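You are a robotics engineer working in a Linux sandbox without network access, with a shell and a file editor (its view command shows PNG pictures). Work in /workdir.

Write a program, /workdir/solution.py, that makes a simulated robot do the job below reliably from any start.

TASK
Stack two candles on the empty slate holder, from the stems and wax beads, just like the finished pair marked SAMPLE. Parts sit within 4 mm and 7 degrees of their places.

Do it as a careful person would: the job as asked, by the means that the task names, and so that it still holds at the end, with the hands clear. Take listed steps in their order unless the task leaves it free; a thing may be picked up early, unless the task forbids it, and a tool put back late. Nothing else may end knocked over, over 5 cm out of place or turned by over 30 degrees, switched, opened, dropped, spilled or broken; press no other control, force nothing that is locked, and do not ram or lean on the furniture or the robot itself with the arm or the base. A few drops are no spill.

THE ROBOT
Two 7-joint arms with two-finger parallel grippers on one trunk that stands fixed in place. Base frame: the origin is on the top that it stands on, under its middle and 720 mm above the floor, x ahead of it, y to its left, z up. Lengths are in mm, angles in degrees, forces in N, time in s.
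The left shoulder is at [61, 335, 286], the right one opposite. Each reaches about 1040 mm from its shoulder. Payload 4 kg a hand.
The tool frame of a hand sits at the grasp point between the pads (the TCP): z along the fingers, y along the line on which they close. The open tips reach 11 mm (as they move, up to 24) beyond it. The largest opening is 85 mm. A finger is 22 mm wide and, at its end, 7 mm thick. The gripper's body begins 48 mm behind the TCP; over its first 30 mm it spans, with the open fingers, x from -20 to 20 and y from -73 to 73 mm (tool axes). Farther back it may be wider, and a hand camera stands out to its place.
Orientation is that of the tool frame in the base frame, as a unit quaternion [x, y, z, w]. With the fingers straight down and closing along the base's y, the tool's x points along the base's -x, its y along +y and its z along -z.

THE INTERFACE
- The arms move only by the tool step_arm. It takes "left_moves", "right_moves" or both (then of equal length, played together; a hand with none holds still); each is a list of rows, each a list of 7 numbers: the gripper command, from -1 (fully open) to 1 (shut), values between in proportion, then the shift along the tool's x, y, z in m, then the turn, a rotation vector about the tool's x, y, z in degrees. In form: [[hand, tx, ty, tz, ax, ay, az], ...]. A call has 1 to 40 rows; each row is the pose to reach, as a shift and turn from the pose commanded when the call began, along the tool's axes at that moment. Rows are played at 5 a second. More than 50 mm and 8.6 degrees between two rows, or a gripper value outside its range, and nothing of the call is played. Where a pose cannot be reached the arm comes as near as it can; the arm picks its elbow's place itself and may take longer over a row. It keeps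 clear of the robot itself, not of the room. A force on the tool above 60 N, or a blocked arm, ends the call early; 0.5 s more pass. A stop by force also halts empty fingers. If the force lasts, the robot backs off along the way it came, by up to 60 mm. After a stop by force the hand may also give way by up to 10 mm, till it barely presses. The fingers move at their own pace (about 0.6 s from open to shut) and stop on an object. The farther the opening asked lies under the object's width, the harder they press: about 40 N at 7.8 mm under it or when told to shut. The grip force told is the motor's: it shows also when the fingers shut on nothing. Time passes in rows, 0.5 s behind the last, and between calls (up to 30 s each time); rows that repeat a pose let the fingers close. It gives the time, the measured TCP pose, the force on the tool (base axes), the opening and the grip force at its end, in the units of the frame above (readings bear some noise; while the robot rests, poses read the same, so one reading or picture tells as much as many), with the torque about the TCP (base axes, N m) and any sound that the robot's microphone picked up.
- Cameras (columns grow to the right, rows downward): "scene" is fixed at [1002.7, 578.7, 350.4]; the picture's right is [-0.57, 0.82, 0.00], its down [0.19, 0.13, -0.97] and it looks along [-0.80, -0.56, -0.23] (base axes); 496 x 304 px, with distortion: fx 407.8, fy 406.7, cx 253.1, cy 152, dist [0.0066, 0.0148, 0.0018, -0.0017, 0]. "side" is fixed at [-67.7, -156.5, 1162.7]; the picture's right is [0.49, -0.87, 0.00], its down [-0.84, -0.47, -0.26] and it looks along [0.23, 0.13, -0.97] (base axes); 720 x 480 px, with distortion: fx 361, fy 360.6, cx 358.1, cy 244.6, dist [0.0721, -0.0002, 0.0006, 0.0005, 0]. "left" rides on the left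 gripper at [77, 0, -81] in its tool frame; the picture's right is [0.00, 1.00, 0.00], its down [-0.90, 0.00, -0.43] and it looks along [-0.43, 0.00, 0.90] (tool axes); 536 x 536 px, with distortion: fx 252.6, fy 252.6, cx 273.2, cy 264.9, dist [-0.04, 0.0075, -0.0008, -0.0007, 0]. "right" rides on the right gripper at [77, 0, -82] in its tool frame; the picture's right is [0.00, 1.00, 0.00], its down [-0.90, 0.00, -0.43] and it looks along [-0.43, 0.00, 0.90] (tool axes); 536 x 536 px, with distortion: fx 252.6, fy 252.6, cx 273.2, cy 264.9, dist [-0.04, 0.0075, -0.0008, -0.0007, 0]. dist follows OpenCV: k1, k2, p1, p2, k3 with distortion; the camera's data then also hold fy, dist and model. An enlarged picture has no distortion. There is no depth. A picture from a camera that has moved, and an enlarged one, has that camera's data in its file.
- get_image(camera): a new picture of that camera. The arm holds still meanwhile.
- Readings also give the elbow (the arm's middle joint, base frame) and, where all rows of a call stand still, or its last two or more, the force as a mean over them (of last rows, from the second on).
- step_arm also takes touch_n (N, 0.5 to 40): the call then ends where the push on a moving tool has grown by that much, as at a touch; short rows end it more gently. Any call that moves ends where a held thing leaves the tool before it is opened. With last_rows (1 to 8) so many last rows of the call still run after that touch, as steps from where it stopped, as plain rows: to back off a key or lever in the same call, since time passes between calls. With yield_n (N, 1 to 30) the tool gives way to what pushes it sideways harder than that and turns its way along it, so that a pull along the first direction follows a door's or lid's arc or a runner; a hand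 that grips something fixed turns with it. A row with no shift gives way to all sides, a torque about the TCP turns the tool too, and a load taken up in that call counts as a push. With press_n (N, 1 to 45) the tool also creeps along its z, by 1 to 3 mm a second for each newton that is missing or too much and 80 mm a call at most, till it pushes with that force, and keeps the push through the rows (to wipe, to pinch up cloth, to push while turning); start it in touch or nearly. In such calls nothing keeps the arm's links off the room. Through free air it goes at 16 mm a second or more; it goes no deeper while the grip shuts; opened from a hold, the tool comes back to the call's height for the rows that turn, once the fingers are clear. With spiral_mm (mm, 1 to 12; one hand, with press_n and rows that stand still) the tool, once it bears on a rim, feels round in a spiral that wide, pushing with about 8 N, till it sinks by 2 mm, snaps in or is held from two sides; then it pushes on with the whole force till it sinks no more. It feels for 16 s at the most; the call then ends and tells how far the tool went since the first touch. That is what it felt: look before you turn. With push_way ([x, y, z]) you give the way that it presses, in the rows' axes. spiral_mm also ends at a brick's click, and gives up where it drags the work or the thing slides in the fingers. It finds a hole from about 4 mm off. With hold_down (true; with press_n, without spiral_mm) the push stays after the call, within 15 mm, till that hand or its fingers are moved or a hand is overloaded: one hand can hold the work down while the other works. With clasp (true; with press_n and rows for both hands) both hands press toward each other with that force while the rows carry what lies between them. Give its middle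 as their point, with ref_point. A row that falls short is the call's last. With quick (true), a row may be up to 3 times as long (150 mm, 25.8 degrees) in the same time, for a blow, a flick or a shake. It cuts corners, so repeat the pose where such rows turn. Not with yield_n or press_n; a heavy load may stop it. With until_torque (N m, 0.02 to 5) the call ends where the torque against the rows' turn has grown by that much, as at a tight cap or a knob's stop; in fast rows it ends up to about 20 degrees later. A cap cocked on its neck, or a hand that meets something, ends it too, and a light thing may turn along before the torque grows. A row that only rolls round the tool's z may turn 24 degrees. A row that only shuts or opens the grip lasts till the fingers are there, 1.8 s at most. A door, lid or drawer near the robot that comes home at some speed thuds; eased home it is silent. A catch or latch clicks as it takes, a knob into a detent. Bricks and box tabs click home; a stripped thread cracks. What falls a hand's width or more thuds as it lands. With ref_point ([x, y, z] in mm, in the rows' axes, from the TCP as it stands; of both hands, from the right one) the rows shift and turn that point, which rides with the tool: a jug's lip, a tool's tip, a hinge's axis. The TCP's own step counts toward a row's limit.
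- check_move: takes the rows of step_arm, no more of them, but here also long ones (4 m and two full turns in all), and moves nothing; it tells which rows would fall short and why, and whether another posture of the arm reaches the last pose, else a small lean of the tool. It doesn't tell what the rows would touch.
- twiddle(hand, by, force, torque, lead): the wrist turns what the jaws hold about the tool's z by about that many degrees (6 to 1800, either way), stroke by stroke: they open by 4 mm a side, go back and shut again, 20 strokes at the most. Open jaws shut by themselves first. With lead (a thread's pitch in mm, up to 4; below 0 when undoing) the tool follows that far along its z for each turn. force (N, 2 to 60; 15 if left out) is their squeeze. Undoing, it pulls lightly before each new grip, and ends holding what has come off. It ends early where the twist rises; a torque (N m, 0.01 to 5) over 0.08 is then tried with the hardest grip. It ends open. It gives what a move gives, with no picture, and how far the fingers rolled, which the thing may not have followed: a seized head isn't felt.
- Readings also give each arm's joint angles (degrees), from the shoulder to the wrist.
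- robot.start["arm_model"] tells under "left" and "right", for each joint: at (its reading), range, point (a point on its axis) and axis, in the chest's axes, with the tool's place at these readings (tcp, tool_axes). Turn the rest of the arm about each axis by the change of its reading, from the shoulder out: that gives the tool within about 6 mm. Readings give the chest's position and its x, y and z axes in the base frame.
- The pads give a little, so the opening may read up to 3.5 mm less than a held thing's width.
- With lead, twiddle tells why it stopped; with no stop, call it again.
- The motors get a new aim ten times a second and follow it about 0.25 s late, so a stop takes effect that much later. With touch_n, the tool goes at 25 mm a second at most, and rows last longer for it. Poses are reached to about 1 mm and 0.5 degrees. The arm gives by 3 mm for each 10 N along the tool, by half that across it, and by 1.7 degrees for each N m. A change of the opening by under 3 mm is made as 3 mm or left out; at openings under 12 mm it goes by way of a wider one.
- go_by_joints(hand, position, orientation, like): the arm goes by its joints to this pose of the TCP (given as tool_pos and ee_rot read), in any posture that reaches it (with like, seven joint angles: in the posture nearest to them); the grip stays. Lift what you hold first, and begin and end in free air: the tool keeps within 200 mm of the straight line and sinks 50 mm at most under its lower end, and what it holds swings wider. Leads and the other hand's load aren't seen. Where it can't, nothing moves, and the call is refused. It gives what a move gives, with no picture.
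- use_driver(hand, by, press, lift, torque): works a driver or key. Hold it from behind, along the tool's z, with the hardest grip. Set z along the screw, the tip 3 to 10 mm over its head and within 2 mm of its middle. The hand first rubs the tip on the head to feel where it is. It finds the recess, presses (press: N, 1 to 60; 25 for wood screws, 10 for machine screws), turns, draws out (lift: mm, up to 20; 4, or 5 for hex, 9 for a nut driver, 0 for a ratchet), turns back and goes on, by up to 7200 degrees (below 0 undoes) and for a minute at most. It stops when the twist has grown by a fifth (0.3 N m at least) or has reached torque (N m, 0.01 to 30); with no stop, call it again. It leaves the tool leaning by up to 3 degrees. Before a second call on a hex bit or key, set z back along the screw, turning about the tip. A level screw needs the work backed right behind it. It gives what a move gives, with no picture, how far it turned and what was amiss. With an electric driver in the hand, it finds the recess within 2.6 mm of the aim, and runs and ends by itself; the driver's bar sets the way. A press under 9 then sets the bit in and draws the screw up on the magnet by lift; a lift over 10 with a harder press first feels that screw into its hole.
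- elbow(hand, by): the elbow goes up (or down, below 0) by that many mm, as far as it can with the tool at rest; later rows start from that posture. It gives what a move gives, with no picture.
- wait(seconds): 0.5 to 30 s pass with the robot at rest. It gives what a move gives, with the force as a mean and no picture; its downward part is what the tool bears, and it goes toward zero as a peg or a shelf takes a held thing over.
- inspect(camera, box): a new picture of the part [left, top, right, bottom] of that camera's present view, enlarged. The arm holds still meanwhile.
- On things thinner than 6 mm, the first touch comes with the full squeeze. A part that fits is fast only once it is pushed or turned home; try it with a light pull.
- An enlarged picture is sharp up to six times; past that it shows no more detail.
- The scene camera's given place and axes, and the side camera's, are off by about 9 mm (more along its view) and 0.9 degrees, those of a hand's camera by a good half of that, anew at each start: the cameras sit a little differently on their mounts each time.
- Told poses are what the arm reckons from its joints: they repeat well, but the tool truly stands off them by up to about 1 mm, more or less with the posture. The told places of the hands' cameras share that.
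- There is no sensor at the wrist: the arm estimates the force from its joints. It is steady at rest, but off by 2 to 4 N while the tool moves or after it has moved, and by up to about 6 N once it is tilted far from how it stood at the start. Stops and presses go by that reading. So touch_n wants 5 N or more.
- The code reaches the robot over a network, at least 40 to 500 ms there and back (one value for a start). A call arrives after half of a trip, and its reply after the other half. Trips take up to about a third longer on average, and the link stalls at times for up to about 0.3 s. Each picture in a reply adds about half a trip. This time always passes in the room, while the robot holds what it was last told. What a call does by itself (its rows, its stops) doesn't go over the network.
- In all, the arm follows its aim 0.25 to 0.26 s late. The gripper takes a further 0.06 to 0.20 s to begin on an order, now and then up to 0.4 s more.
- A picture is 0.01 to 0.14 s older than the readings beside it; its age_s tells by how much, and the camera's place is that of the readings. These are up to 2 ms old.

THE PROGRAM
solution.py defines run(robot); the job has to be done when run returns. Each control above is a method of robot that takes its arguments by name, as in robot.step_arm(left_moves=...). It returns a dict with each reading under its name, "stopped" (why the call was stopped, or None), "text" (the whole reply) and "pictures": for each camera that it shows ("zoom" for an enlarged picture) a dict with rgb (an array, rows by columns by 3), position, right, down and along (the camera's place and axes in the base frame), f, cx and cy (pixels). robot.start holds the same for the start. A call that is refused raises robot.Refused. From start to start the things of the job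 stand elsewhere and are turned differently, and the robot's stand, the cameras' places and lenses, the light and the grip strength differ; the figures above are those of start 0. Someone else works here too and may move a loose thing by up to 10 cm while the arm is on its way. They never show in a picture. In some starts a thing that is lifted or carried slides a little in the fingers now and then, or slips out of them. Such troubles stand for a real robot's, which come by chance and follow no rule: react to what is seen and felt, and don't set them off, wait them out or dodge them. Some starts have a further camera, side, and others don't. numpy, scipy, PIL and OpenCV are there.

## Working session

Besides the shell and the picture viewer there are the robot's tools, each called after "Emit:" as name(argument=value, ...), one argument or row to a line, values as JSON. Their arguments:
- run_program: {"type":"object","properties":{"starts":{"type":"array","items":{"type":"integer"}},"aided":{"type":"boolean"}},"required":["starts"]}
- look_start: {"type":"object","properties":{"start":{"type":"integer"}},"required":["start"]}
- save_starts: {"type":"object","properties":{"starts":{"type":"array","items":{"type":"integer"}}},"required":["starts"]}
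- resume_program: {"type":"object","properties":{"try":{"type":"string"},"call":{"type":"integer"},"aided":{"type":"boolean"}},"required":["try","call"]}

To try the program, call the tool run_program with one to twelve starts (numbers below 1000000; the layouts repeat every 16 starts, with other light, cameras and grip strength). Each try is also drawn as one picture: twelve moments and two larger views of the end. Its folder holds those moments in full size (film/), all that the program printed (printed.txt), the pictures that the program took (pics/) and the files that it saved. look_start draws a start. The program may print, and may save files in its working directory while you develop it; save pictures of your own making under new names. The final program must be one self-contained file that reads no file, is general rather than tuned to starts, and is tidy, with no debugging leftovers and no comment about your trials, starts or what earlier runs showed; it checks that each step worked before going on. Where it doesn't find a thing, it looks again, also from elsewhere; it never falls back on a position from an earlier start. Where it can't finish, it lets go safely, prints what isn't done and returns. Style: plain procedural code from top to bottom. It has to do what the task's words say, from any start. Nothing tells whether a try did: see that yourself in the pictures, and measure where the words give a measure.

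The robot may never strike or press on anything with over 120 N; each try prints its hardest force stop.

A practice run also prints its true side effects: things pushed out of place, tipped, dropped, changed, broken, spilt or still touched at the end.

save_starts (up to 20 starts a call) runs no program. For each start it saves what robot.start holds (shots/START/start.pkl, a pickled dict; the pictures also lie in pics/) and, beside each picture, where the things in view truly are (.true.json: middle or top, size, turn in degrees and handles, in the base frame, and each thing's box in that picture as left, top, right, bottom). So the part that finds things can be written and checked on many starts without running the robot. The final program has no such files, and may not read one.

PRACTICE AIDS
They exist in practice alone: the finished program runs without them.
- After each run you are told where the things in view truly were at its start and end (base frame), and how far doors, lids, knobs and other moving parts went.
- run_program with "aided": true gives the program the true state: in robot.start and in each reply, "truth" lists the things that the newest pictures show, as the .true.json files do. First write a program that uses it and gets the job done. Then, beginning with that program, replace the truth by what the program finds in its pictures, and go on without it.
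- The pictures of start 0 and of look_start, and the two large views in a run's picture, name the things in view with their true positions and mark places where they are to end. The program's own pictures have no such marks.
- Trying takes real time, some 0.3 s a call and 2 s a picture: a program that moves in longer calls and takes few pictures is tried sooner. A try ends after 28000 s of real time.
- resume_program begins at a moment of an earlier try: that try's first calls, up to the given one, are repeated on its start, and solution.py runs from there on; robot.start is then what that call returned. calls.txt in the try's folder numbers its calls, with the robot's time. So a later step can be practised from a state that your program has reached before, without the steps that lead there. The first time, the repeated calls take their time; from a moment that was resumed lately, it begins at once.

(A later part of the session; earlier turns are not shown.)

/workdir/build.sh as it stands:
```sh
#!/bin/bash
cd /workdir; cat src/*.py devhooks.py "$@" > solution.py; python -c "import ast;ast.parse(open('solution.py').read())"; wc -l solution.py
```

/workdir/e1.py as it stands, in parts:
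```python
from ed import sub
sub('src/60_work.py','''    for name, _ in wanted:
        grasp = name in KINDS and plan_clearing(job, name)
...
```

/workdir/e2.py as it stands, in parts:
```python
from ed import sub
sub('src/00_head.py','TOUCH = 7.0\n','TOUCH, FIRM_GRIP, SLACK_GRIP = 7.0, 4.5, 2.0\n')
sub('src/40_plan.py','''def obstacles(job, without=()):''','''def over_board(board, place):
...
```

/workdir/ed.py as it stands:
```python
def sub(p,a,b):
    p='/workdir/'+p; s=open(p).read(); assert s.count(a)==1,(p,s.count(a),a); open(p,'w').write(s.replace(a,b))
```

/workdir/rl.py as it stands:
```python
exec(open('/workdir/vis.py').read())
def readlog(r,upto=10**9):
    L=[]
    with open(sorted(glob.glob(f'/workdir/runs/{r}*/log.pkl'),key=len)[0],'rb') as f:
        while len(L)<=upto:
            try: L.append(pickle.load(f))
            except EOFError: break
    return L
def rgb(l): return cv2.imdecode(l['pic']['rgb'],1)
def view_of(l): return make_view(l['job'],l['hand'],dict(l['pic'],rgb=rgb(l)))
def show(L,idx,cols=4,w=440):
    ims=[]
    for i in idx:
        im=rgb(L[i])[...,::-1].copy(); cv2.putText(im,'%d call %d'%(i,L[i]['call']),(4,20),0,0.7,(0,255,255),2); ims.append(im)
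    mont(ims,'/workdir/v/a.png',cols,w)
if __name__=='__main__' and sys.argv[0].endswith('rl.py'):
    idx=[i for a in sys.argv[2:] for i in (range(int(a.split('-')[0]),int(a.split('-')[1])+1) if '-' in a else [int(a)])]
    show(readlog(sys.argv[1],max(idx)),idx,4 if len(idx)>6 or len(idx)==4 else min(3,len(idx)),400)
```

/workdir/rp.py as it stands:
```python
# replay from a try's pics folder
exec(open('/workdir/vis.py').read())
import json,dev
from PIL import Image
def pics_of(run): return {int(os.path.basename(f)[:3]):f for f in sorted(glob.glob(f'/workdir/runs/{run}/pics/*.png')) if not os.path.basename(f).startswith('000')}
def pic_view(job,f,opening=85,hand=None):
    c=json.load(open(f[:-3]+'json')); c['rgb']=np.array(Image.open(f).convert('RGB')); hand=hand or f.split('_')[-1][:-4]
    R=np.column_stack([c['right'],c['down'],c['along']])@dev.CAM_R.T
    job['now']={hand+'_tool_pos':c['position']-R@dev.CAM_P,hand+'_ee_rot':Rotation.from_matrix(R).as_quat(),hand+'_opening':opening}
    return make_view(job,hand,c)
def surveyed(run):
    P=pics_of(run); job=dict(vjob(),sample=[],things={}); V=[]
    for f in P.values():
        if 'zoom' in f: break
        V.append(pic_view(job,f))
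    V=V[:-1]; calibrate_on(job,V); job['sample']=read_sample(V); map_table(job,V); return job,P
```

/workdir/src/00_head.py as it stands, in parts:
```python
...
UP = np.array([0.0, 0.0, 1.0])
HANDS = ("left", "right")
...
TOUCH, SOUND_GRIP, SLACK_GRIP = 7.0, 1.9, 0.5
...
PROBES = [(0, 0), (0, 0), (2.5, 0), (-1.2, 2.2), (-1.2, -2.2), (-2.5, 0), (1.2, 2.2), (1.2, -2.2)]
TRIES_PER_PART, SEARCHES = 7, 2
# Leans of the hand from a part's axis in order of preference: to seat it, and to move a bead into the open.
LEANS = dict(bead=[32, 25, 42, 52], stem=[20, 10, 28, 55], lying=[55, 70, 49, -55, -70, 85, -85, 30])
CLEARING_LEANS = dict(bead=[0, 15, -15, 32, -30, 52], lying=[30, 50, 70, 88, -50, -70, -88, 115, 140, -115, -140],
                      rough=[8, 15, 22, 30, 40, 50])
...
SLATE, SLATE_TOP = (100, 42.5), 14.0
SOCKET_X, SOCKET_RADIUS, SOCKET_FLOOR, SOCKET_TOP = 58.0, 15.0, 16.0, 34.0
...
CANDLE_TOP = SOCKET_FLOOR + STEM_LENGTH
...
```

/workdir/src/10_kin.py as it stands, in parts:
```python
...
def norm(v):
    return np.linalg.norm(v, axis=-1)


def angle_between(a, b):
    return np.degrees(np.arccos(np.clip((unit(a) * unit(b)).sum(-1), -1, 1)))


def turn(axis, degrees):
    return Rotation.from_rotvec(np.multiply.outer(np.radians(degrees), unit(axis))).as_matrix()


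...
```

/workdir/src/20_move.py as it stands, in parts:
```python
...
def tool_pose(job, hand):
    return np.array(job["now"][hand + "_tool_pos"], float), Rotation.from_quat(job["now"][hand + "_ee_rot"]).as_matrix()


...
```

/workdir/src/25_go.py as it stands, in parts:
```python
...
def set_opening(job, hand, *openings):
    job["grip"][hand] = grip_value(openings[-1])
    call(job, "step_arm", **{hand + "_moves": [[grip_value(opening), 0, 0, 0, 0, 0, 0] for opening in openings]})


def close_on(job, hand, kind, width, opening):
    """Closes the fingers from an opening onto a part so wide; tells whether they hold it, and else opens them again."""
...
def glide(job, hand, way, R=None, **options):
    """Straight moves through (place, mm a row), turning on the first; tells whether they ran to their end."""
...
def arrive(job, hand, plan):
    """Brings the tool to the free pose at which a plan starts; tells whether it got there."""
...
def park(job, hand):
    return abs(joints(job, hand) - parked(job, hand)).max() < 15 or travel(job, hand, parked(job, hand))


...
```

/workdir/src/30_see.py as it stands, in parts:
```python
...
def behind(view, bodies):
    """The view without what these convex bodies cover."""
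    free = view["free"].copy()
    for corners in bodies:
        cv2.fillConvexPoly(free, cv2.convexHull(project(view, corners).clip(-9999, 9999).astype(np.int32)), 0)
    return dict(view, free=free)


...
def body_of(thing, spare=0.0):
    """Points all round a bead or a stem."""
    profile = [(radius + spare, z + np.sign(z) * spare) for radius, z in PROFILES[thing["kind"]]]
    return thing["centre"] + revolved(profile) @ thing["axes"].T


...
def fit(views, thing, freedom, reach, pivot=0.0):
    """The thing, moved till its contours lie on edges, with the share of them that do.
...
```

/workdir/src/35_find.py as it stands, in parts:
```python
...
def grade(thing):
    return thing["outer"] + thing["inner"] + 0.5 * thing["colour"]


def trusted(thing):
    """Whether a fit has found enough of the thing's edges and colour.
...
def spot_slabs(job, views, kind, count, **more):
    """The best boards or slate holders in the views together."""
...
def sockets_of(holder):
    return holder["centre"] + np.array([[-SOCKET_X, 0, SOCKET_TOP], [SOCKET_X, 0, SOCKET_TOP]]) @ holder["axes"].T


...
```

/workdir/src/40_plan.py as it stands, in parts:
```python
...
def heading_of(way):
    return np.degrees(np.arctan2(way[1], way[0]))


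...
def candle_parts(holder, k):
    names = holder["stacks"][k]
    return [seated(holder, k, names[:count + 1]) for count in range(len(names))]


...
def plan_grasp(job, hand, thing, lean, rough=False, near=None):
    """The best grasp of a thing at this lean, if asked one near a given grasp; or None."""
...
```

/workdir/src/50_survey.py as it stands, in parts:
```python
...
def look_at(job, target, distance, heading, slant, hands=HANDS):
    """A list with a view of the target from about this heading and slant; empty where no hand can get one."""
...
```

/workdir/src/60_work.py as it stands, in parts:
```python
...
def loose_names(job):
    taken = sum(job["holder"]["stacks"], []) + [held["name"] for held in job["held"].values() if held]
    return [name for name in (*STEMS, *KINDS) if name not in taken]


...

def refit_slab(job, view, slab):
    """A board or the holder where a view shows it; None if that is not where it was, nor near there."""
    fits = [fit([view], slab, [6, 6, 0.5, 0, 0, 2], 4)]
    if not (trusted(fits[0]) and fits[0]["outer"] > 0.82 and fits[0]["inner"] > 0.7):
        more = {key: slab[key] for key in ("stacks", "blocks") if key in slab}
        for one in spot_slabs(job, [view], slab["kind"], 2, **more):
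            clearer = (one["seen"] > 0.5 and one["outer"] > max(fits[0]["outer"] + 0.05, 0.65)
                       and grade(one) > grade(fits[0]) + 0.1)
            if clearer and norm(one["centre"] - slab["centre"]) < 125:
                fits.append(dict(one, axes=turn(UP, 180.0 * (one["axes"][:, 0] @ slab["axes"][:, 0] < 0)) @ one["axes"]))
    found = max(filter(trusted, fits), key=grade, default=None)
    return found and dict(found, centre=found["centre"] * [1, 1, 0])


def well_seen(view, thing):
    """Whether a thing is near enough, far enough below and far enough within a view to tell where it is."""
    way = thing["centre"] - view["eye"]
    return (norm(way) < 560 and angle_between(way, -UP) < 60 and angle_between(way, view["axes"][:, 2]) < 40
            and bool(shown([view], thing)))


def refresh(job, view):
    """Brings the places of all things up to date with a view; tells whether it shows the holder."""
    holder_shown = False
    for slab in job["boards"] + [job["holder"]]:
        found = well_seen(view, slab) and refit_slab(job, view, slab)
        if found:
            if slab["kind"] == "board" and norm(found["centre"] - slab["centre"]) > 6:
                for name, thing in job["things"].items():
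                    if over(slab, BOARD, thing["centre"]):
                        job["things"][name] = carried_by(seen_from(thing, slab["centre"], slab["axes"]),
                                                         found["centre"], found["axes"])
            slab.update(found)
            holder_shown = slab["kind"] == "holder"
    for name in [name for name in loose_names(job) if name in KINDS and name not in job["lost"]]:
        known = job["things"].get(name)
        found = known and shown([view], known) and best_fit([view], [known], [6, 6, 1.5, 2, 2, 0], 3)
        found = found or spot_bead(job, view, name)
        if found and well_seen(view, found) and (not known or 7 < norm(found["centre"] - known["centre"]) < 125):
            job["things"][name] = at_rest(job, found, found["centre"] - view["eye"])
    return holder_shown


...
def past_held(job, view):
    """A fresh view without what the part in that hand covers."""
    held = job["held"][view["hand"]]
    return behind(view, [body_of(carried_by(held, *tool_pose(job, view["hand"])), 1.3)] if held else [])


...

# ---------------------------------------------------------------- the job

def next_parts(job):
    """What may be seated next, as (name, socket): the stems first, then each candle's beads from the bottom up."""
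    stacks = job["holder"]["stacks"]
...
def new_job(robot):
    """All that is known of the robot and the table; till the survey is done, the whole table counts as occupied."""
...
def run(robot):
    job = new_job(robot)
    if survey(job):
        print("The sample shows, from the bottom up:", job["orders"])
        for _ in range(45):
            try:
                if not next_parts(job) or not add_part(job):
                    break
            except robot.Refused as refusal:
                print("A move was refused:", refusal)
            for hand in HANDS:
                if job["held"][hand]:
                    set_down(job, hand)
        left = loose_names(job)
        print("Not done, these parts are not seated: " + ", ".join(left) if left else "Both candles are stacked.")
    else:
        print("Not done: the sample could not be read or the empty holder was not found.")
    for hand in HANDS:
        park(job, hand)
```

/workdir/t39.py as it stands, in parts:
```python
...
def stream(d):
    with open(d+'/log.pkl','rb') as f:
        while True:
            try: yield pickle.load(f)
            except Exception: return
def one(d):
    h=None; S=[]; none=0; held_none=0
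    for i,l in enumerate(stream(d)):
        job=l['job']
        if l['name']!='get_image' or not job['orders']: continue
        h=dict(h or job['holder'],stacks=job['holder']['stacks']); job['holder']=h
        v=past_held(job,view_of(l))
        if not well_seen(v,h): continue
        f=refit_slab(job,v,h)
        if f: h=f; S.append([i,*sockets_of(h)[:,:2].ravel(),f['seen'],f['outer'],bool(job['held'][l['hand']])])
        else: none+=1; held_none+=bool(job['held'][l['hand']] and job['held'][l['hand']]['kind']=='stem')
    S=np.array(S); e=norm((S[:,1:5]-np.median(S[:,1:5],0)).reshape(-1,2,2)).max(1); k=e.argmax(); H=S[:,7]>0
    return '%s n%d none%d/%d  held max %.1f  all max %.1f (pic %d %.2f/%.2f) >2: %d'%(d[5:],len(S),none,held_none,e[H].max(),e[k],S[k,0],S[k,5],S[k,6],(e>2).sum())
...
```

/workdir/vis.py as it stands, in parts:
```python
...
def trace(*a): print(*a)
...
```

```bash
cd /workdir && sed -i 's/    S=np.array(S); e=/    if len(S)<8: return d+" short"\n    S=np.array(S); e=/' t39.py && python t39.py 028 04[0-3] > v/old.txt 2>&1; python - <<'E'
from ed import sub
sub('src/60_work.py','''def refit_slab(job, view, slab):
    """A board or the holder where a view shows it; None if that is not where it was, nor near there."""
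    fits = [fit([view], slab, [6, 6, 0.5, 0, 0, 2], 4)]
''','''def fit_slab(view, slab):
    """A board or the holder, fitted close to its place by the edges that its candles leave in sight."""
    parts = candle_parts(slab, 0) + candle_parts(slab, 1) if slab["kind"] == "holder" else []
    return fit([behind(view, [body_of(part, 4) for part in parts])], slab, [1.5, 1.5, 0.5, 0, 0, 0.7], 2.5)


def refit_slab(job, view, slab):
    """A board or the holder where a view shows it; None if that is not where it was, nor near there."""
    fits = [fit_slab(view, slab)]
''')
sub('src/60_work.py','''        for one in spot_slabs(job, [view], slab["kind"], 2, **more):
''','''        for one in [fit_slab(view, spotted) for spotted in spot_slabs(job, [view], slab["kind"], 2, **more)]:
''')
E
python t39.py 028 04[0-3] > v/new.txt 2>&1; paste <(cut -d'(' -f1 v/old.txt) <(cut -d' ' -f2- v/new.txt)
```

```text
028_start24 n25 none0/0  held max 1.1  all max 1.2 	n25 none0/0  held max 1.2  all max 1.2 (pic 37 0.74/0.91) >2: 0
028_start25 n25 none1/0  held max 0.9  all max 1.6 	n23 none3/0  held max 0.9  all max 1.6 (pic 65 0.73/0.97) >2: 0
028_start26 n27 none5/0  held max 0.6  all max 3.0 	n31 none1/0  held max 2.7  all max 3.4 (pic 71 0.72/0.96) >2: 4
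028_start27 n26 none1/0  held max 0.8  all max 5.6 	n23 none4/0  held max 0.8  all max 1.1 (pic 77 0.70/0.94) >2: 0
028_start28 n26 none0/0  held max 0.7  all max 4.5 	n25 none1/0  held max 0.7  all max 1.6 (pic 68 0.62/0.99) >2: 0
028_start29 n27 none0/0  held max 1.1  all max 2.9 	n26 none1/0  held max 1.5  all max 2.3 (pic 65 0.71/0.97) >2: 1
runs/040_start30 short	short
040_start31 n32 none4/0  held max 0.7  all max 5.3 	n35 none1/0  held max 1.0  all max 1.6 (pic 55 0.72/1.00) >2: 0
040_start32 n26 none0/0  held max 1.0  all max 1.0 	n24 none2/0  held max 0.9  all max 0.9 (pic 29 0.73/1.00) >2: 0
040_start33 n27 none1/0  held max 1.2  all max 1.2 	n26 none2/0  held max 1.4  all max 1.4 (pic 15 0.81/1.00) >2: 0
runs/040_start34 short	short
runs/040_start35 short	short
runs/040_start36 short	short
runs/040_start37 short	short
040_start38 n27 none0/0  held max 0.8  all max 2.2 	n26 none1/0  held max 0.7  all max 0.7 (pic 15 0.43/1.00) >2: 0
runs/040_start39 short	short
040_start40 n32 none1/0  held max 2.1  all max 2.1 	n32 none1/0  held max 2.1  all max 2.1 (pic 21 0.44/1.00) >2: 1
runs/040_start41 short	short
041_start34 n25 none0/0  held max 0.6  all max 4.3 	n23 none2/0  held max 0.5  all max 1.0 (pic 60 0.56/1.00) >2: 0
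041_start35 n28 none0/0  held max 0.7  all max 4.4 	n25 none3/0  held max 0.7  all max 1.7 (pic 57 0.80/0.82) >2: 0
041_start36 n23 none0/0  held max 1.6  all max 3.4 	n23 none0/0  held max 1.5  all max 3.4 (pic 64 0.73/0.96) >2: 2
041_start37 n31 none0/0  held max 1.1  all max 2.3 	n31 none0/0  held max 1.0  all max 1.5 (pic 69 0.66/0.88) >2: 0
041_start39 n27 none1/0  held max 1.5  all max 2.9 	n27 none1/0  held max 1.5  all max 1.5 (pic 22 0.75/1.00) >2: 0
041_start41 n32 none1/0  held max 0.7  all max 1.1 	n31 none2/0  held max 0.7  all max 1.1 (pic 42 0.80/0.90) >2: 0
042_start42 n27 none0/0  held max 1.0  all max 3.5 	n26 none1/0  held max 0.7  all max 3.6 (pic 64 0.72/0.95) >2: 1
042_start43 n29 none0/0  held max 1.3  all max 5.5 	n27 none2/0  held max 1.3  all max 1.3 (pic 16 0.45/1.00) >2: 0
042_start44 n28 none0/0  held max 0.6  all max 0.9 	n27 none1/0  held max 2.2  all max 2.2 (pic 63 0.68/0.93) >2: 1
042_start45 n27 none0/0  held max 0.6  all max 1.1 	n25 none2/0  held max 0.6  all max 1.1 (pic 44 0.51/0.98) >2: 0
042_start46 n27 none0/0  held max 0.8  all max 3.8 	n27 none0/0  held max 0.8  all max 1.8 (pic 61 0.73/0.93) >2: 0
042_start52 n26 none0/0  held max 1.3  all max 2.8 	n24 none2/0  held max 1.4  all max 1.4 (pic 53 0.51/0.91) >2: 0
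043_start11 n90 none0/0  held max 1.0  all max 8.5 	n84 none6/0  held max 1.1  all max 5.9 (pic 92 0.74/0.91) >2: 14
043_start13 n71 none3/0  held max 1.4  all max 7.6 	n69 none5/0  held max 1.8  all max 4.4 (pic 91 0.65/0.94) >2: 9
043_start2 n71 none3/0  held max 1.5  all max 6.6 	n70 none4/0  held max 1.4  all max 2.5 (pic 68 0.68/1.00) >2: 4
043_start7 n45 none6/1  held max 1.0  all max 1.9 	n43 none8/1  held max 1.0  all max 1.8 (pic 103 0.69/0.79) >2: 0
```

```bash
cd /workdir && cat > t40.py <<'E'
exec(open('/workdir/t39.py').read().split('def one')[0])
def one(d):
    h=None; S=[]
    for i,l in enumerate(stream(d)):
        job=l['job']
        if l['name']!='get_image' or not job['orders']: continue
        h=dict(h or job['holder'],stacks=job['holder']['stacks']); job['holder']=h
        v=past_held(job,view_of(l))
        if not well_seen(v,h): continue
        f=fit_slab(v,h); way=h['centre']-v['eye']
        vv=behind(v,[body_of(p,4) for p in candle_parts(h,0)+candle_parts(h,1)])
        offs=[]
        for fr,reach in (([1.5,1.5,.5,0,0,.7],2.5),([6,6,.5,0,0,2],4)):
            offs.append(max(norm((sockets_of(fit([vv],dict(h,centre=h['centre']+h['axes'][:,0]*s),fr,reach))-sockets_of(f))[:,:2]).max() for s in (-3,3)))
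        S.append([i,*sockets_of(f)[:,:2].ravel(),f['seen'],f['outer'],bool(job['held'][l['hand']]),norm(way),angle_between(way,-UP),trusted(f),f['colour'],*offs])
    if len(S)<8: return []
    S=np.array(S); e=norm((S[:,1:5]-np.median(S[:,1:5],0)).reshape(-1,2,2)).max(1)
    return [(d[5:],*r) for r in np.column_stack([S[:,0],e,S[:,5:]])]
cv2.setNumThreads(1)
D=[d for p in sys.argv[1:] for d in sorted(glob.glob(f'runs/{p}*')) if os.path.exists(d+'/log.pkl')]
R=sum(Pool(2).map(one,D),[]); A=np.array([r[1:] for r in R])
for lo in range(0,60,10):
    for dl,dh in ((0,350),(350,600)):
        m=(A[:,6]>=lo)&(A[:,6]<lo+10)&(A[:,5]>dl)&(A[:,5]<=dh)
        if m.any(): print(lo,dl,'n',m.sum(),'held',int(A[m,4].sum()),'untrusted',int((1-A[m,7]).sum()),'err',np.percentile(A[m,1],[50,90,100]),'stuck',(A[m,9]>1).sum(),(A[m,10]>1).sum())
for r in R:
    if r[5] and (r[2]>1.6 or not r[8] or r[11]>1): print(r[0],np.round(r[1:],2))
E
python t40.py 028 04[0-3]
```

```text
0 0 n 245 held 125 untrusted 23 err [0.37 0.85 1.53] stuck 29 8
0 350 n 6 held 0 untrusted 0 err [0.42 0.91 1.25] stuck 0 0
10 0 n 410 held 206 untrusted 10 err [0.43 0.92 2.18] stuck 82 18
10 350 n 22 held 1 untrusted 0 err [0.5  1.16 1.62] stuck 7 3
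20 0 n 42 held 24 untrusted 7 err [0.64 1.23 2.03] stuck 19 7
20 350 n 16 held 0 untrusted 1 err [0.5  1.05 1.4 ] stuck 6 2
30 0 n 82 held 2 untrusted 12 err [0.81 1.97 3.4 ] stuck 46 47
30 350 n 23 held 0 untrusted 0 err [1.05 1.47 2.12] stuck 8 4
40 0 n 49 held 0 untrusted 1 err [1.02 1.76 2.62] stuck 37 27
40 350 n 24 held 0 untrusted 0 err [1.42 2.27 2.41] stuck 12 8
50 0 n 7 held 0 untrusted 1 err [1.13 1.53 1.67] stuck 6 5
50 350 n 8 held 0 untrusted 0 err [1.11 2.17 2.4 ] stuck 3 4
028_start25 [ 72.     0.53   0.33   1.     1.   310.5    4.4    0.     0.84   0.54   0.05]
028_start25 [ 77.     0.42   0.32   1.     1.   312.82   9.41   0.     1.     0.5    1.46]
028_start26 [ 83.     0.3    0.67   0.95   1.   323.7   17.5    1.     0.96   3.48   2.23]
028_start27 [ 54.     0.29   0.4    0.95   1.   329.11  23.79   0.     0.9    2.54   2.45]
028_start27 [ 74.     0.5    0.39   1.     1.   319.04   5.66   0.     0.8    0.25   0.04]
028_start27 [ 79.     0.62   0.37   1.     1.   319.77   9.08   0.     1.     0.32   0.04]
028_start27 [ 80.     0.27   0.37   1.     1.   320.46   9.5    0.     0.92   0.32   0.06]
028_start28 [ 45.     0.32   0.38   1.     1.   307.99   5.73   0.     0.81   0.14   0.02]
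040_start32 [ 47.     0.28   0.3    1.     1.   327.75   9.7    0.     0.98   0.91   0.08]
040_start32 [ 67.     0.29   0.35   0.95   1.   327.86  10.05   0.     0.84   0.99   0.83]
040_start33 [ 52.     0.29   0.39   1.     1.   300.97   9.17   0.     0.96   0.27   0.04]
040_start33 [ 67.     0.4    0.39   1.     1.   323.91   7.68   0.     1.     0.29   0.07]
040_start38 [ 42.     0.37   0.38   1.     1.   302.61   5.48   0.     0.98   0.18   0.04]
040_start40 [ 19.     1.72   0.55   1.     1.   293.51  15.16   1.     0.81   0.05   0.03]
040_start40 [ 21.     2.03   0.45   1.     1.   261.3   22.04   1.     0.85   0.08   0.08]
040_start40 [ 88.     0.81   0.35   1.     1.   312.49   6.28   0.     1.     0.44   0.02]
041_start34 [ 52.     0.26   0.4    1.     1.   333.51  15.54   0.     1.     0.31   0.03]
041_start35 [ 32.     0.6    0.37   0.98   1.   316.39  10.99   0.     0.98   0.45   0.13]
041_start35 [ 50.     0.43   0.39   0.95   1.   305.75   4.69   0.     1.     3.59   0.12]
041_start39 [ 47.     0.56   0.41   0.98   1.   319.25   6.6    1.     0.96   4.13   5.88]
041_start39 [ 52.     0.63   0.28   1.     1.   342.28  23.25   0.     0.95   1.76   0.28]
041_start41 [ 81.     0.27   0.36   1.     1.   315.75   9.57   0.     0.98   0.31   0.08]
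042_start42 [ 46.     0.41   0.39   0.95   1.   311.     3.96   0.     0.99   3.92   0.14]
042_start42 [ 51.     0.74   0.39   1.     1.   326.01  12.64   0.     0.89   0.1    0.02]
042_start43 [ 68.     0.85   0.35   1.     1.   313.18   5.31   0.     0.83   0.29   0.04]
042_start44 [ 48.     0.35   0.4    1.     1.   306.09   5.65   0.     0.86   0.24   0.03]
042_start44 [ 73.     0.12   0.7    0.99   1.   318.76  17.03   1.     0.98   2.27   2.22]
042_start45 [ 46.     0.6    0.38   0.95   1.   318.45   7.73   0.     1.     0.4    0.05]
042_start45 [ 71.     0.26   0.33   1.     1.   316.13   6.17   0.     0.97   0.58   0.05]
042_start52 [ 43.     0.82   0.35   0.92   1.   307.26   4.05   0.     0.93   4.09   0.11]
042_start52 [ 58.     0.07   0.75   0.87   1.   326.84  17.03   1.     0.99   2.41   2.31]
042_start52 [ 63.     0.18   0.68   0.83   1.   324.51  15.7    1.     0.98   2.22   1.99]
043_start11 [ 33.     0.4    0.38   1.     1.   316.45  11.6    0.     0.99   0.43   0.05]
043_start13 [ 72.     0.43   0.65   0.93   1.   317.7   12.06   1.     0.96   1.89   1.86]
043_start13 [ 77.     0.78   0.71   0.88   1.   313.51  12.28   1.     0.95   1.91   1.9 ]
043_start13 [131.     0.3    0.35   0.97   1.   329.31  22.74   0.     0.94   0.76   0.06]
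043_start13 [150.     0.86   0.37   0.98   1.   313.78   6.44   0.     0.95   0.43   0.08]
043_start2 [105.     0.79   0.71   1.     1.   317.62  16.17   1.     0.99   2.33   2.28]
043_start2 [132.     0.99   0.45   1.     1.   341.96  30.19   1.     0.97   3.78   3.38]
043_start2 [136.     1.25   0.49   1.     1.   341.65  30.31   1.     0.98   3.88   3.49]
043_start2 [141.     0.43   0.24   1.     1.   315.09   8.43   0.     1.     0.64   0.25]
043_start2 [156.     0.77   0.34   1.     1.   333.3   22.36   0.     0.98   0.29   0.07]
043_start7 [ 16.     0.46   0.39   1.     1.   259.32  20.35   0.     0.96   0.08   0.05]
043_start7 [ 38.     0.3    0.36   0.9    1.   310.99   5.19   0.     1.     0.24   0.08]
043_start7 [ 77.     0.32   0.76   0.93   1.   326.23  16.98   1.     0.98   2.43   2.33]
043_start7 [107.     0.91   0.53   0.91   1.   341.    26.35   1.     0.92   4.28   3.11]
```

```bash
cd /workdir && grep -H "holder has moved" runs/0*/trace.txt | cut -c6-140; python - <<'E'
from ed import sub
sub('src/60_work.py','slab, [1.5, 1.5, 0.5, 0, 0, 0.7], 2.5)','slab, [4, 4, 0.5, 0, 0, 2], 4)')
sub('src/60_work.py','''        for one in [fit_slab(view, spotted) for spotted in spot_slabs(job, [view], slab["kind"], 2, **more)]:
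            clearer = (one["seen"] > 0.5 and one["outer"] > max(fits[0]["outer"] + 0.05, 0.65)
                       and grade(one) > grade(fits[0]) + 0.1)
''','''        for one in [fit_slab(view, one) for one in spot_slabs(job, [view], slab["kind"], 2, **more) if one["seen"] > 0.5]:
            clearer = one["outer"] > max(fits[0]["outer"] + 0.05, 0.65) and grade(one) > grade(fits[0]) + 0.1
''')
sub('src/60_work.py','''        if found:
            if slab["kind"] == "board" and norm(found["centre"] - slab["centre"]) > 6:
''','''        if found:
            moved = norm(found["centre"] - slab["centre"]) > 6
            if moved and slab["kind"] == "board":
''')
sub('src/60_work.py','''            slab.update(found)
''','''            if moved or slab["kind"] == "board" or shows_exactly(view, slab):
                slab.update(found)
''')
sub('src/60_work.py','''def refresh(job, view):''','''def shows_exactly(view, holder):
    """Whether a view tells the holder's place to a millimetre: from above, or by an empty socket."""
    return angle_between(holder["centre"] - view["eye"], -UP) < 25 or not all(holder["stacks"])


def refresh(job, view):''')
s=open('t39.py').read()
s=s.replace("if f: h=f; S.append","if f: h=f if norm(f['centre']-h['centre'])>6 or shows_exactly(v,h) else h; S.append")
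open('t39.py','w').write(s)
E
python t39.py 02[6-8] 03[89] 04[0-3] | grep -v short
```

```text
014_start1/trace.txt:[206|47|640]    holder has moved True <[117.6, -152.7, 0.0] t0.0 0.63/1.00/1.00/0.78>
014_start3/trace.txt:[115|31|381]    holder has moved True <[90.6, -86.9, 0.0] t0.0 0.64/0.93/1.00/0.79>
014_start3/trace.txt:[221|82|527]    holder has moved True <[93.5, -92.0, 0.0] t0.0 0.50/1.00/1.00/0.79>
014_start3/trace.txt:[327|106|787]    holder has moved True <[94.5, -89.5, 0.0] t0.0 0.72/0.82/0.92/0.80>
014_start3/trace.txt:[412|141|918]    holder has moved True <[94.1, -89.3, 0.0] t0.0 0.75/0.84/0.96/0.81>
014_start3/trace.txt:[466|160|1011]    holder has moved True <[94.2, -89.5, 0.0] t0.0 0.74/0.84/0.97/0.80>
014_start5/trace.txt:[183|42|546]    holder has moved True <[103.8, -121.3, 0.0] t0.0 0.67/0.78/0.49/0.80>
014_start5/trace.txt:[203|48|582]    holder has moved True <[105.3, -119.1, 0.0] t0.0 0.87/0.85/0.65/0.81>
014_start6/trace.txt:[184|42|584]    holder has moved False <[131.3, -135.7, -3.6] t0.0 0.95/0.57/0.61/0.83>
014_start6/trace.txt:[190|44|604]    holder has moved True <[126.2, -132.6, 0.0] t0.0 0.83/0.89/0.75/0.83>
014_start6/trace.txt:[218|54|648]    holder has moved False <[126.5, -132.9, 0.0] t0.0 0.88/0.96/0.78/0.83>
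014_start6/trace.txt:[272|66|769]    holder has moved False <[130.5, -136.6, 0.0] t0.0 1.00/0.63/0.54/0.65>
014_start6/trace.txt:[280|68|801]    holder has moved False <[127.6, -138.2, 0.0] t0.0 0.96/0.74/0.67/0.67>
014_start6/trace.txt:[288|70|831]    holder has moved False <[127.6, -138.1, 0.0] t0.0 0.98/0.75/0.71/0.68>
014_start6/trace.txt:[296|72|862]    holder has moved False <[127.8, -138.0, 0.0] t0.0 0.98/0.74/0.67/0.68>
014_start6/trace.txt:[304|74|892]    holder has moved False <[127.7, -138.0, 0.0] t0.0 0.99/0.76/0.73/0.68>
014_start6/trace.txt:[312|76|923]    holder has moved False <[127.5, -137.7, 0.0] t0.0 0.98/0.77/0.69/0.68>
014_start6/trace.txt:[320|78|954]    holder has moved False <[127.6, -138.0, 0.0] t0.0 0.98/0.73/0.71/0.68>
014_start6/trace.txt:[341|82|1008]    holder has moved False <[127.3, -137.9, 0.0] t0.0 0.98/0.73/0.67/0.68>
014_start6/trace.txt:[349|84|1038]    holder has moved False <[127.4, -137.9, 0.0] t0.0 0.98/0.77/0.77/0.68>
014_start6/trace.txt:[357|86|1069]    holder has moved False <[127.7, -138.1, 0.0] t0.0 0.98/0.76/0.69/0.67>
014_start6/trace.txt:[365|88|1099]    holder has moved False <[127.9, -138.1, 0.0] t0.0 0.98/0.74/0.60/0.67>
014_start6/trace.txt:[373|90|1130]    holder has moved False <[127.5, -138.2, 0.0] t0.0 0.98/0.76/0.69/0.67>
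014_start6/trace.txt:[381|92|1161]    holder has moved False <[127.4, -138.3, 0.0] t0.0 0.98/0.74/0.71/0.68>
014_start6/trace.txt:[389|94|1192]    holder has moved False <[127.5, -138.1, 0.0] t0.0 0.98/0.77/0.69/0.67>
014_start6/trace.txt:[409|98|1246]    holder has moved False <[127.4, -137.9, 0.0] t0.0 0.98/0.75/0.71/0.67>
014_start6/trace.txt:[417|100|1276]    holder has moved False <[127.9, -138.2, 0.0] t0.0 0.98/0.76/0.77/0.68>
014_start6/trace.txt:[425|102|1306]    holder has moved False <[127.5, -137.8, 0.0] t0.0 0.98/0.72/0.73/0.67>
014_start6/trace.txt:[433|104|1336]    holder has moved False <[127.6, -138.0, 0.0] t0.0 0.98/0.75/0.73/0.68>
014_start6/trace.txt:[441|106|1367]    holder has moved False <[127.4, -138.2, 0.0] t0.0 0.98/0.72/0.75/0.68>
014_start6/trace.txt:[449|108|1397]    holder has moved False <[127.6, -138.0, 0.0] t0.0 0.98/0.75/0.65/0.68>
014_start6/trace.txt:[457|110|1428]    holder has moved False <[127.7, -138.1, 0.0] t0.0 0.98/0.75/0.73/0.68>
014_start6/trace.txt:[480|114|1487]    holder has moved False <[127.8, -138.3, 0.0] t0.0 0.97/0.75/0.67/0.68>
014_start6/trace.txt:[488|116|1517]    holder has moved False <[127.4, -138.0, 0.0] t0.0 0.96/0.75/0.73/0.69>
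014_start6/trace.txt:[496|118|1547]    holder has moved False <[127.3, -138.2, 0.0] t0.0 0.98/0.77/0.75/0.69>
014_start6/trace.txt:[508|120|1580]    holder has moved False <[127.6, -138.2, 0.0] t0.0 0.98/0.74/0.73/0.69>
014_start6/trace.txt:[517|122|1610]    holder has moved False <[127.3, -138.2, 0.0] t0.0 0.97/0.75/0.73/0.69>
014_start6/trace.txt:[525|124|1641]    holder has moved False <[127.5, -138.0, 0.0] t0.0 0.96/0.75/0.75/0.68>
014_start6/trace.txt:[533|126|1672]    holder has moved False <[127.5, -138.1, 0.0] t0.0 0.97/0.75/0.75/0.69>
014_start6/trace.txt:[555|130|1727]    holder has moved False <[127.5, -138.3, 0.0] t0.0 0.97/0.75/0.75/0.69>
014_start6/trace.txt:[562|132|1756]    holder has moved False <[127.5, -137.9, 0.0] t0.0 0.98/0.77/0.73/0.67>
014_start6/trace.txt:[570|134|1786]    holder has moved False <[127.6, -138.1, 0.0] t0.0 0.98/0.75/0.69/0.67>
014_start6/trace.txt:[578|136|1817]    holder has moved False <[127.8, -138.2, 0.0] t0.0 0.97/0.74/0.69/0.67>
014_start6/trace.txt:[587|138|1848]    holder has moved False <[127.5, -138.1, 0.0] t0.0 0.97/0.74/0.69/0.67>
014_start6/trace.txt:[595|140|1878]    holder has moved False <[127.6, -138.1, 0.0] t0.0 0.97/0.71/0.69/0.67>
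014_start6/trace.txt:[606|142|1910]    holder has moved False <[127.7, -138.1, 0.0] t0.0 0.96/0.74/0.71/0.66>
014_start6/trace.txt:[627|146|1967]    holder has moved False <[127.7, -138.2, 0.0] t0.0 0.97/0.74/0.67/0.67>
014_start6/trace.txt:[635|148|1998]    holder has moved False <[127.6, -138.3, 0.0] t0.0 0.97/0.75/0.75/0.69>
014_start6/trace.txt:[643|150|2030]    holder has moved False <[127.6, -138.1, 0.0] t0.0 0.97/0.75/0.73/0.68>
014_start6/trace.txt:[651|152|2060]    holder has moved False <[127.6, -138.2, 0.0] t0.0 0.97/0.75/0.71/0.69>
014_start6/trace.txt:[659|154|2091]    holder has moved False <[127.5, -138.1, 0.0] t0.0 0.98/0.74/0.77/0.69>
014_start6/trace.txt:[666|156|2121]    holder has moved False <[127.7, -138.4, 0.0] t0.0 0.97/0.74/0.79/0.69>
014_start6/trace.txt:[674|158|2152]    holder has moved False <[127.8, -138.1, 0.0] t0.0 0.97/0.76/0.73/0.68>
014_start6/trace.txt:[696|162|2206]    holder has moved False <[127.6, -138.3, 0.0] t0.0 0.97/0.75/0.73/0.69>
014_start6/trace.txt:[705|164|2238]    holder has moved False <[127.9, -138.0, 0.0] t0.0 0.99/0.73/0.69/0.68>
014_start6/trace.txt:[713|166|2268]    holder has moved False <[127.2, -137.9, 0.0] t0.0 0.97/0.73/0.73/0.68>
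014_start6/trace.txt:[721|168|2299]    holder has moved False <[127.8, -138.0, 0.0] t0.0 0.97/0.75/0.71/0.68>
014_start6/trace.txt:[729|170|2329]    holder has moved False <[127.6, -137.8, 0.0] t0.0 0.98/0.74/0.71/0.67>
014_start6/trace.txt:[740|172|2361]    holder has moved False <[127.4, -138.2, 0.0] t0.0 0.96/0.74/0.71/0.68>
014_start6/trace.txt:[748|174|2392]    holder has moved False <[127.6, -138.0, 0.0] t0.0 0.98/0.72/0.71/0.68>
014_start6/trace.txt:[770|178|2446]    holder has moved False <[127.5, -138.0, 0.0] t0.0 0.97/0.74/0.73/0.68>
014_start6/trace.txt:[778|180|2476]    holder has moved False <[127.8, -138.1, 0.0] t0.0 0.98/0.76/0.75/0.68>
014_start6/trace.txt:[786|182|2506]    holder has moved False <[127.7, -138.1, 0.0] t0.0 0.97/0.73/0.77/0.67>
014_start6/trace.txt:[795|184|2543]    holder has moved False <[127.5, -138.2, 0.0] t0.0 0.97/0.74/0.69/0.67>
014_start6/trace.txt:[803|186|2576]    holder has moved False <[127.7, -138.2, 0.0] t0.0 0.97/0.73/0.71/0.68>
014_start6/trace.txt:[811|188|2606]    holder has moved False <[127.8, -138.0, 0.0] t0.0 0.98/0.77/0.60/0.67>
014_start6/trace.txt:[819|190|2637]    holder has moved False <[127.6, -138.1, 0.0] t0.0 0.97/0.73/0.69/0.67>
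014_start6/trace.txt:[841|194|2690]    holder has moved False <[127.5, -138.2, 0.0] t0.0 0.97/0.74/0.71/0.67>
014_start6/trace.txt:[849|196|2720]    holder has moved False <[127.6, -138.1, 0.0] t0.0 0.98/0.75/0.77/0.68>
014_start6/trace.txt:[857|198|2751]    holder has moved False <[127.5, -138.2, 0.0] t0.0 0.97/0.75/0.69/0.68>
014_start6/trace.txt:[865|200|2781]    holder has moved False <[127.7, -138.2, 0.0] t0.0 0.97/0.75/0.73/0.68>
014_start6/trace.txt:[873|202|2812]    holder has moved False <[127.6, -138.2, 0.0] t0.0 0.97/0.75/0.73/0.69>
014_start6/trace.txt:[881|204|2844]    holder has moved False <[127.6, -138.0, 0.0] t0.0 0.98/0.74/0.73/0.68>
014_start6/trace.txt:[891|206|2875]    holder has moved False <[127.5, -138.4, 0.0] t0.0 0.97/0.75/0.77/0.69>
014_start6/trace.txt:[913|210|2929]    holder has moved False <[127.7, -138.2, 0.0] t0.0 0.97/0.75/0.77/0.69>
014_start6/trace.txt:[921|212|2960]    holder has moved False <[127.7, -138.0, 0.0] t0.0 0.98/0.75/0.73/0.67>
014_start6/trace.txt:[929|214|2990]    holder has moved False <[127.6, -138.5, 0.0] t0.0 0.97/0.75/0.69/0.67>
014_start6/trace.txt:[937|216|3021]    holder has moved False <[127.7, -137.7, 0.0] t0.0 0.98/0.74/0.73/0.67>
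014_start6/trace.txt:[945|218|3051]    holder has moved False <[127.8, -138.1, 0.0] t0.0 0.98/0.75/0.73/0.68>
014_start6/trace.txt:[953|220|3082]    holder has moved False <[127.6, -138.2, 0.0] t0.0 0.97/0.75/0.65/0.67>
014_start6/trace.txt:[961|222|3112]    holder has moved False <[127.7, -138.0, 0.0] t0.0 0.97/0.73/0.69/0.67>
014_start6/trace.txt:[982|226|3166]    holder has moved False <[127.6, -138.2, 0.0] t0.0 0.96/0.75/0.73/0.67>
014_start6/trace.txt:[990|228|3197]    holder has moved False <[127.8, -138.2, 0.0] t0.0 0.98/0.75/0.69/0.68>
014_start6/trace.txt:[998|230|3227]    holder has moved False <[127.5, -138.0, 0.0] t0.0 0.98/0.76/0.75/0.68>
014_start6/trace.txt:[1005|232|3257]    holder has moved False <[127.6, -138.3, 0.0] t0.0 0.97/0.75/0.77/0.68>
014_start6/trace.txt:[1013|234|3287]    holder has moved False <[127.8, -138.5, 0.0] t0.0 0.98/0.76/0.71/0.68>
014_start6/trace.txt:[1021|236|3318]    holder has moved False <[127.5, -138.2, 0.0] t0.0 0.97/0.75/0.73/0.68>
014_start6/trace.txt:[1033|238|3351]    holder has moved False <[127.8, -138.3, 0.0] t0.0 0.97/0.73/0.69/0.68>
018_start1/trace.txt:[60|14|201]    holder has moved True <[115.5, -154.4, 0.0] t0.0 1.00/0.85/0.80/0.79>
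018_start1/trace.txt:[144|35|400]    holder has moved True <[115.8, -154.3, 0.0] t0.0 0.53/0.97/0.92/0.81>
018_start3/trace.txt:[124|29|329]    holder has moved True <[91.0, -91.3, 0.0] t0.0 0.67/0.84/0.80/0.55>
026_start10/trace.txt:[677|210|1682]    holder has moved True <[185.0, -13.7, 0.0] t0.0 0.93/0.59/0.75/0.68>
026_start12/trace.txt:[1182|322|2801]    holder has moved True <[36.6, -159.0, 0.0] t0.0 1.00/0.75/0.75/0.65>
028_start27/trace.txt:[350|80|846]    holder has moved True <[158.7, -116.0, 0.0] t0.0 0.66/0.84/0.84/0.44>
042_start43/trace.txt:[310|74|830]    holder has moved True <[159.1, -116.6, 0.0] t0.0 0.76/0.82/0.82/0.52>
027_start10 n51 none4/0  held max 1.0  all max 2.5 (pic 59 1.00/0.76) >2: 2
027_start12 n51 none5/0  held max 0.9  all max 1.1 (pic 33 0.93/1.00) >2: 0
027_start14 n46 none1/0  held max 0.8  all max 1.5 (pic 135 0.54/1.00) >2: 0
027_start15 n39 none1/0  held max 0.7  all max 1.8 (pic 83 0.72/0.78) >2: 0
028_start24 n25 none0/0  held max 1.2  all max 1.2 (pic 37 0.73/0.90) >2: 0
028_start25 n23 none3/0  held max 0.9  all max 1.0 (pic 20 0.95/1.00) >2: 0
028_start26 n31 none1/0  held max 0.8  all max 1.2 (pic 25 0.75/0.94) >2: 0
028_start27 n23 none4/0  held max 0.7  all max 0.7 (pic 13 0.93/0.96) >2: 0
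028_start28 n25 none1/0  held max 0.7  all max 1.0 (pic 47 0.55/1.00) >2: 0
028_start29 n26 none1/0  held max 1.1  all max 1.1 (pic 33 0.70/1.00) >2: 0
038_start2 n8 none0/0  held max 0.4  all max 0.4 (pic 15 0.47/1.00) >2: 0
038_start29 n8 none0/0  held max 0.6  all max 0.6 (pic 15 0.64/0.84) >2: 0
038_start5 n14 none1/0  held max 0.8  all max 1.5 (pic 35 0.69/0.93) >2: 0
039_start12 n8 none0/0  held max 0.5  all max 0.6 (pic 28 0.89/1.00) >2: 0
039_start14 n8 none0/0  held max 0.4  all max 0.4 (pic 20 0.84/1.00) >2: 0
039_start25 n8 none0/0  held max 0.2  all max 0.2 (pic 15 0.80/1.00) >2: 0
039_start5 n8 none0/0  held max 0.4  all max 0.4 (pic 24 0.84/1.00) >2: 0
040_start31 n36 none0/0  held max 0.9  all max 13.7 (pic 66 0.48/0.85) >2: 1
040_start32 n24 none2/0  held max 0.9  all max 1.0 (pic 29 0.73/1.00) >2: 0
040_start33 n25 none3/0  held max 1.1  all max 1.1 (pic 15 0.81/1.00) >2: 0
040_start38 n26 none1/0  held max 0.8  all max 0.8 (pic 15 0.43/1.00) >2: 0
040_start40 n32 none1/0  held max 1.6  all max 1.6 (pic 21 0.44/1.00) >2: 0
041_start34 n23 none2/0  held max 0.5  all max 0.7 (pic 29 0.73/1.00) >2: 0
041_start35 n25 none3/0  held max 0.8  all max 1.8 (pic 57 0.80/0.81) >2: 0
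041_start36 n23 none0/0  held max 1.6  all max 2.3 (pic 58 0.82/0.84) >2: 1
041_start37 n31 none0/0  held max 1.1  all max 1.2 (pic 68 0.87/1.00) >2: 0
041_start39 n27 none1/0  held max 1.4  all max 1.4 (pic 22 0.75/1.00) >2: 0
041_start41 n31 none2/0  held max 0.7  all max 0.7 (pic 32 0.75/1.00) >2: 0
042_start42 n26 none1/0  held max 0.8  all max 1.2 (pic 30 0.75/0.82) >2: 0
042_start43 n27 none2/0  held max 1.3  all max 1.3 (pic 16 0.45/1.00) >2: 0
042_start44 n27 none1/0  held max 0.6  all max 0.6 (pic 38 0.75/1.00) >2: 0
042_start45 n25 none2/0  held max 0.6  all max 0.6 (pic 21 0.86/0.96) >2: 0
042_start46 n27 none0/0  held max 0.8  all max 0.8 (pic 38 0.55/1.00) >2: 0
042_start52 n24 none2/0  held max 1.4  all max 1.4 (pic 53 0.51/0.91) >2: 0
043_start11 n84 none6/0  held max 1.0  all max 7.8 (pic 124 0.69/0.92) >2: 2
043_start13 n69 none5/0  held max 1.2  all max 1.8 (pic 98 0.46/0.98) >2: 0
043_start2 n70 none4/0  held max 1.3  all max 1.3 (pic 75 0.57/1.00) >2: 0
043_start7 n43 none8/1  held max 0.6  all max 1.5 (pic 49 0.53/0.98) >2: 0
```

```bash
cd /workdir && python - <<'E'
from ed import sub
sub('src/60_work.py','''            moved = norm(found["centre"] - slab["centre"]) > 6
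            if moved and slab["kind"] == "board":
''','''            shift = norm(found["centre"] - slab["centre"])
            if slab["kind"] == "board" and shift > 6:
''')
sub('src/60_work.py','''            if moved or slab["kind"] == "board" or shows_exactly(view, slab):''','''            if slab["kind"] == "board" or shift > 20 or shows_exactly(view, slab):''')
sub('src/00_head.py','TRIES_PER_PART, SEARCHES = 7, 2\n','TRIES_PER_PART, SEARCHES = 7, 2\n# A candle is straightened if its top bead is farther than this from the middle of its socket.\nUPRIGHT = 2.4\n')
sub('src/60_work.py','''

# ---------------------------------------------------------------- the job
''','''

# ---------------------------------------------------------------- setting the candles upright

def top_offsets(job, turned):
    """For each socket whose top bead shows in views from above: how far that bead is off the socket's middle."""
    offsets = {}
    for heading in (0, 120, 240):
        for view in look_at(job, job["holder"]["centre"] + UP * 60, 310, heading + turned, 10):
            for k in (0, 1) if refresh(job, view) else ():
                seat = candle_parts(job["holder"], k)[-1]
                top = fit([view], seat, [6, 6, 0.3, 1, 1, 0], 7)
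                trace("   top", k, view["hand"], top["centre"] - seat["centre"], top, seat["centre"])
                if top["seen"] > 0.6 and top["outer"] > 0.6 and top["colour"] > 0.3:
                    offsets.setdefault(k, []).append((top["centre"] - seat["centre"]) * [1, 1, 0])
    return {k: np.median(seen, 0) for k, seen in offsets.items()}


def straighten(job, k, offset):
    """Takes hold of a candle's top bead and draws it, with the stem, over the middle of the socket."""
    seat = candle_parts(job["holder"], k)[-1]
    top = dict(seat, centre=seat["centre"] + offset)
    plans = [plan_grasp(job, hand, top, lean) for hand in HANDS for lean in CLEARING_LEANS["bead"]]
    plan = max(filter(None, plans), key=lambda plan: plan["worth"], default=None)
    if plan is None:
        return
    hand, R = plan["hand"], plan["R"]
    set_opening(job, hand, plan["opening"])
    if arrive(job, hand, plan):
        down = glide(job, hand, [(plan["end"] + UP * 55, 8), (plan["end"], 4)], R, touch_n=TOUCH)
        if down and close_on(job, hand, top["kind"], plan["widths"][0], plan["opening"]):
            glide(job, hand, [(plan["end"] - offset, 1)], R, touch_n=TOUCH)
            set_opening(job, hand, plan["opening"])
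        trace("! straightened", k, offset, hand, plan["lean"], plan["room"], down)
        glide(job, hand, [(tool_pose(job, hand)[0] + UP * 75, 10)])


def set_upright(job):
    """Looks whether both candles stand upright and straightens those that lean; tells whether they were seen upright."""
    for attempt in range(4):
        offsets = top_offsets(job, 30 * attempt)
        leaning = [k for k in offsets if norm(offsets[k]) > UPRIGHT]
        if len(offsets) == 2 and not leaning:
            return True
        for k in leaning if attempt < 3 else []:
            straighten(job, k, offsets[k])
    return False


# ---------------------------------------------------------------- the job
''')
sub('src/60_work.py','''        left = loose_names(job)
        print("Not done, these parts are not seated: " + ", ".join(left) if left else "Both candles are stacked.")
''','''        if loose_names(job):
            print("Not done, these parts are not seated:", ", ".join(loose_names(job)))
        elif set_upright(job):
            print("Both candles are stacked and stand upright.")
        else:
            print("Not done: both candles are stacked, but they were not seen to stand upright.")
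''')
E
cat > t41.py <<'E'
exec(open('/workdir/rp.py').read())
job,P=surveyed('044_start51')
one,two=(c['place'] for c in job['sample']); line=[*(one+two)/2,heading_of(two-one)]
job['fixtures']=[[*line,*SLATE,4,0,SLATE_TOP],[*line,SOCKET_X,0,38,0,CANDLE_TOP+3]]
job['holder']['stacks']=[['first stem','blue','pink','yellow','green','red'],['second stem','purple','orange','white','teal','brown']]
job['things']={}; del job['now']; pickle.dump(job,open('job51.pkl','wb'))
E
python t41.py
cat > uphook.py <<'E'

def run(robot):
    job = new_job(robot); job.update(pickle.loads(_JOB))
    print(set_upright(job))
    rng = np.random.default_rng(1)
    for n in range(2):
        # lean both candles on purpose by misplacing the holder's estimate
        c = job["holder"]["centre"].copy()
        for k in (0, 1):
            d = turn(UP, rng.uniform(0, 360))[:, 0] * 6
            job["holder"]["centre"] = c + d; straighten(job, k, -d); trace("LEANED", k, d)
        job["holder"]["centre"] = c
        print(set_upright(job))
    for hand in HANDS: park(job, hand)
E
python -c "print('_JOB =',repr(open('/workdir/job51.pkl','rb').read()))" >> uphook.py; ./build.sh uphook.py
```

```text
1986 solution.py
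```

Emit:
resume_program(
  try="044_start51",
  call=348,
  aided=true,
)

```text
start 51: the program crashed; ended at 847 s after 0 calls; force stops 0; side effects: none; picture: runs/045_start51/film.png
truly, at the start (base frame, mm): slate holder middle [91.0, -90.0, 17.0], turned 61.0 degrees; wax stem middle [-180.0, -304.0, 79.0], turned 135.0 degrees; wax stem middle [304.0, 180.0, 79.0], turned 135.0 degrees; blue wax bead middle [457.0, 105.0, 8.0], turned 9.0 degrees; pink wax bead middle [-45.0, -360.0, 16.0], turned 140.0 degrees; yellow wax bead middle [-69.0, -161.0, 16.0], turned -43.0 degrees; green wax bead middle [170.0, 174.0, 11.0], turned -145.0 degrees; red wax bead middle [-134.0, -471.0, 13.0], turned -25.0 degrees; purple wax bead middle [12.0, -230.0, 16.0], turned 98.0 degrees; orange wax bead middle [214.0, 130.0, 17.0], turned 167.0 degrees; white wax bead middle [287.0, -20.0, 12.0], turned -15.0 degrees; teal wax bead middle [-163.0, -182.0, 14.0], turned 100.0 degrees; brown wax bead middle [255.0, 71.0, 19.0], turned -141.0 degrees; right bead board middle [276.0, 92.0, 15.0], turned 45.0 degrees
truly, at the end (base frame, mm): slate holder middle [91.0, -90.0, 17.0], turned 61.0 degrees; wax stem middle [62.0, -141.0, 89.0], turned 118.0 degrees; wax stem middle [119.0, -41.0, 89.0], turned -60.0 degrees; blue wax bead middle [62.0, -141.0, 42.0], turned -35.0 degrees; pink wax bead middle [62.0, -141.0, 64.0], turned -41.0 degrees; yellow wax bead middle [63.0, -141.0, 88.0], turned -49.0 degrees; green wax bead middle [62.0, -141.0, 109.0], turned -85.0 degrees; red wax bead middle [62.0, -141.0, 133.0], turned -123.0 degrees; purple wax bead middle [119.0, -40.0, 44.0], turned -96.0 degrees; orange wax bead middle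 [119.0, -41.0, 65.0], turned 172.0 degrees; white wax bead middle [119.0, -41.0, 84.0], turned -61.0 degrees; teal wax bead middle [119.0, -41.0, 106.0], turned 47.0 degrees; brown wax bead middle [119.0, -42.0, 133.0], turned -170.0 degrees
truly, parts that move: brown carton back bottom flap turns from 90 (shut) to 0 (open) degrees: 0 at the start, 0 to 0 on the way, 0 at the end
Traceback (most recent call last):
  File "solution.py", line 1974, in run
    job = new_job(robot); job.update(pickle.loads(_JOB))
  File "solution.py", line 1899, in new_job
    picture, (p, R) = start["pictures"][hand], tool_pose(job, hand)
                      ~~~~~~~~~~~~~~~~~^^^^^^
KeyError: 'left'
```

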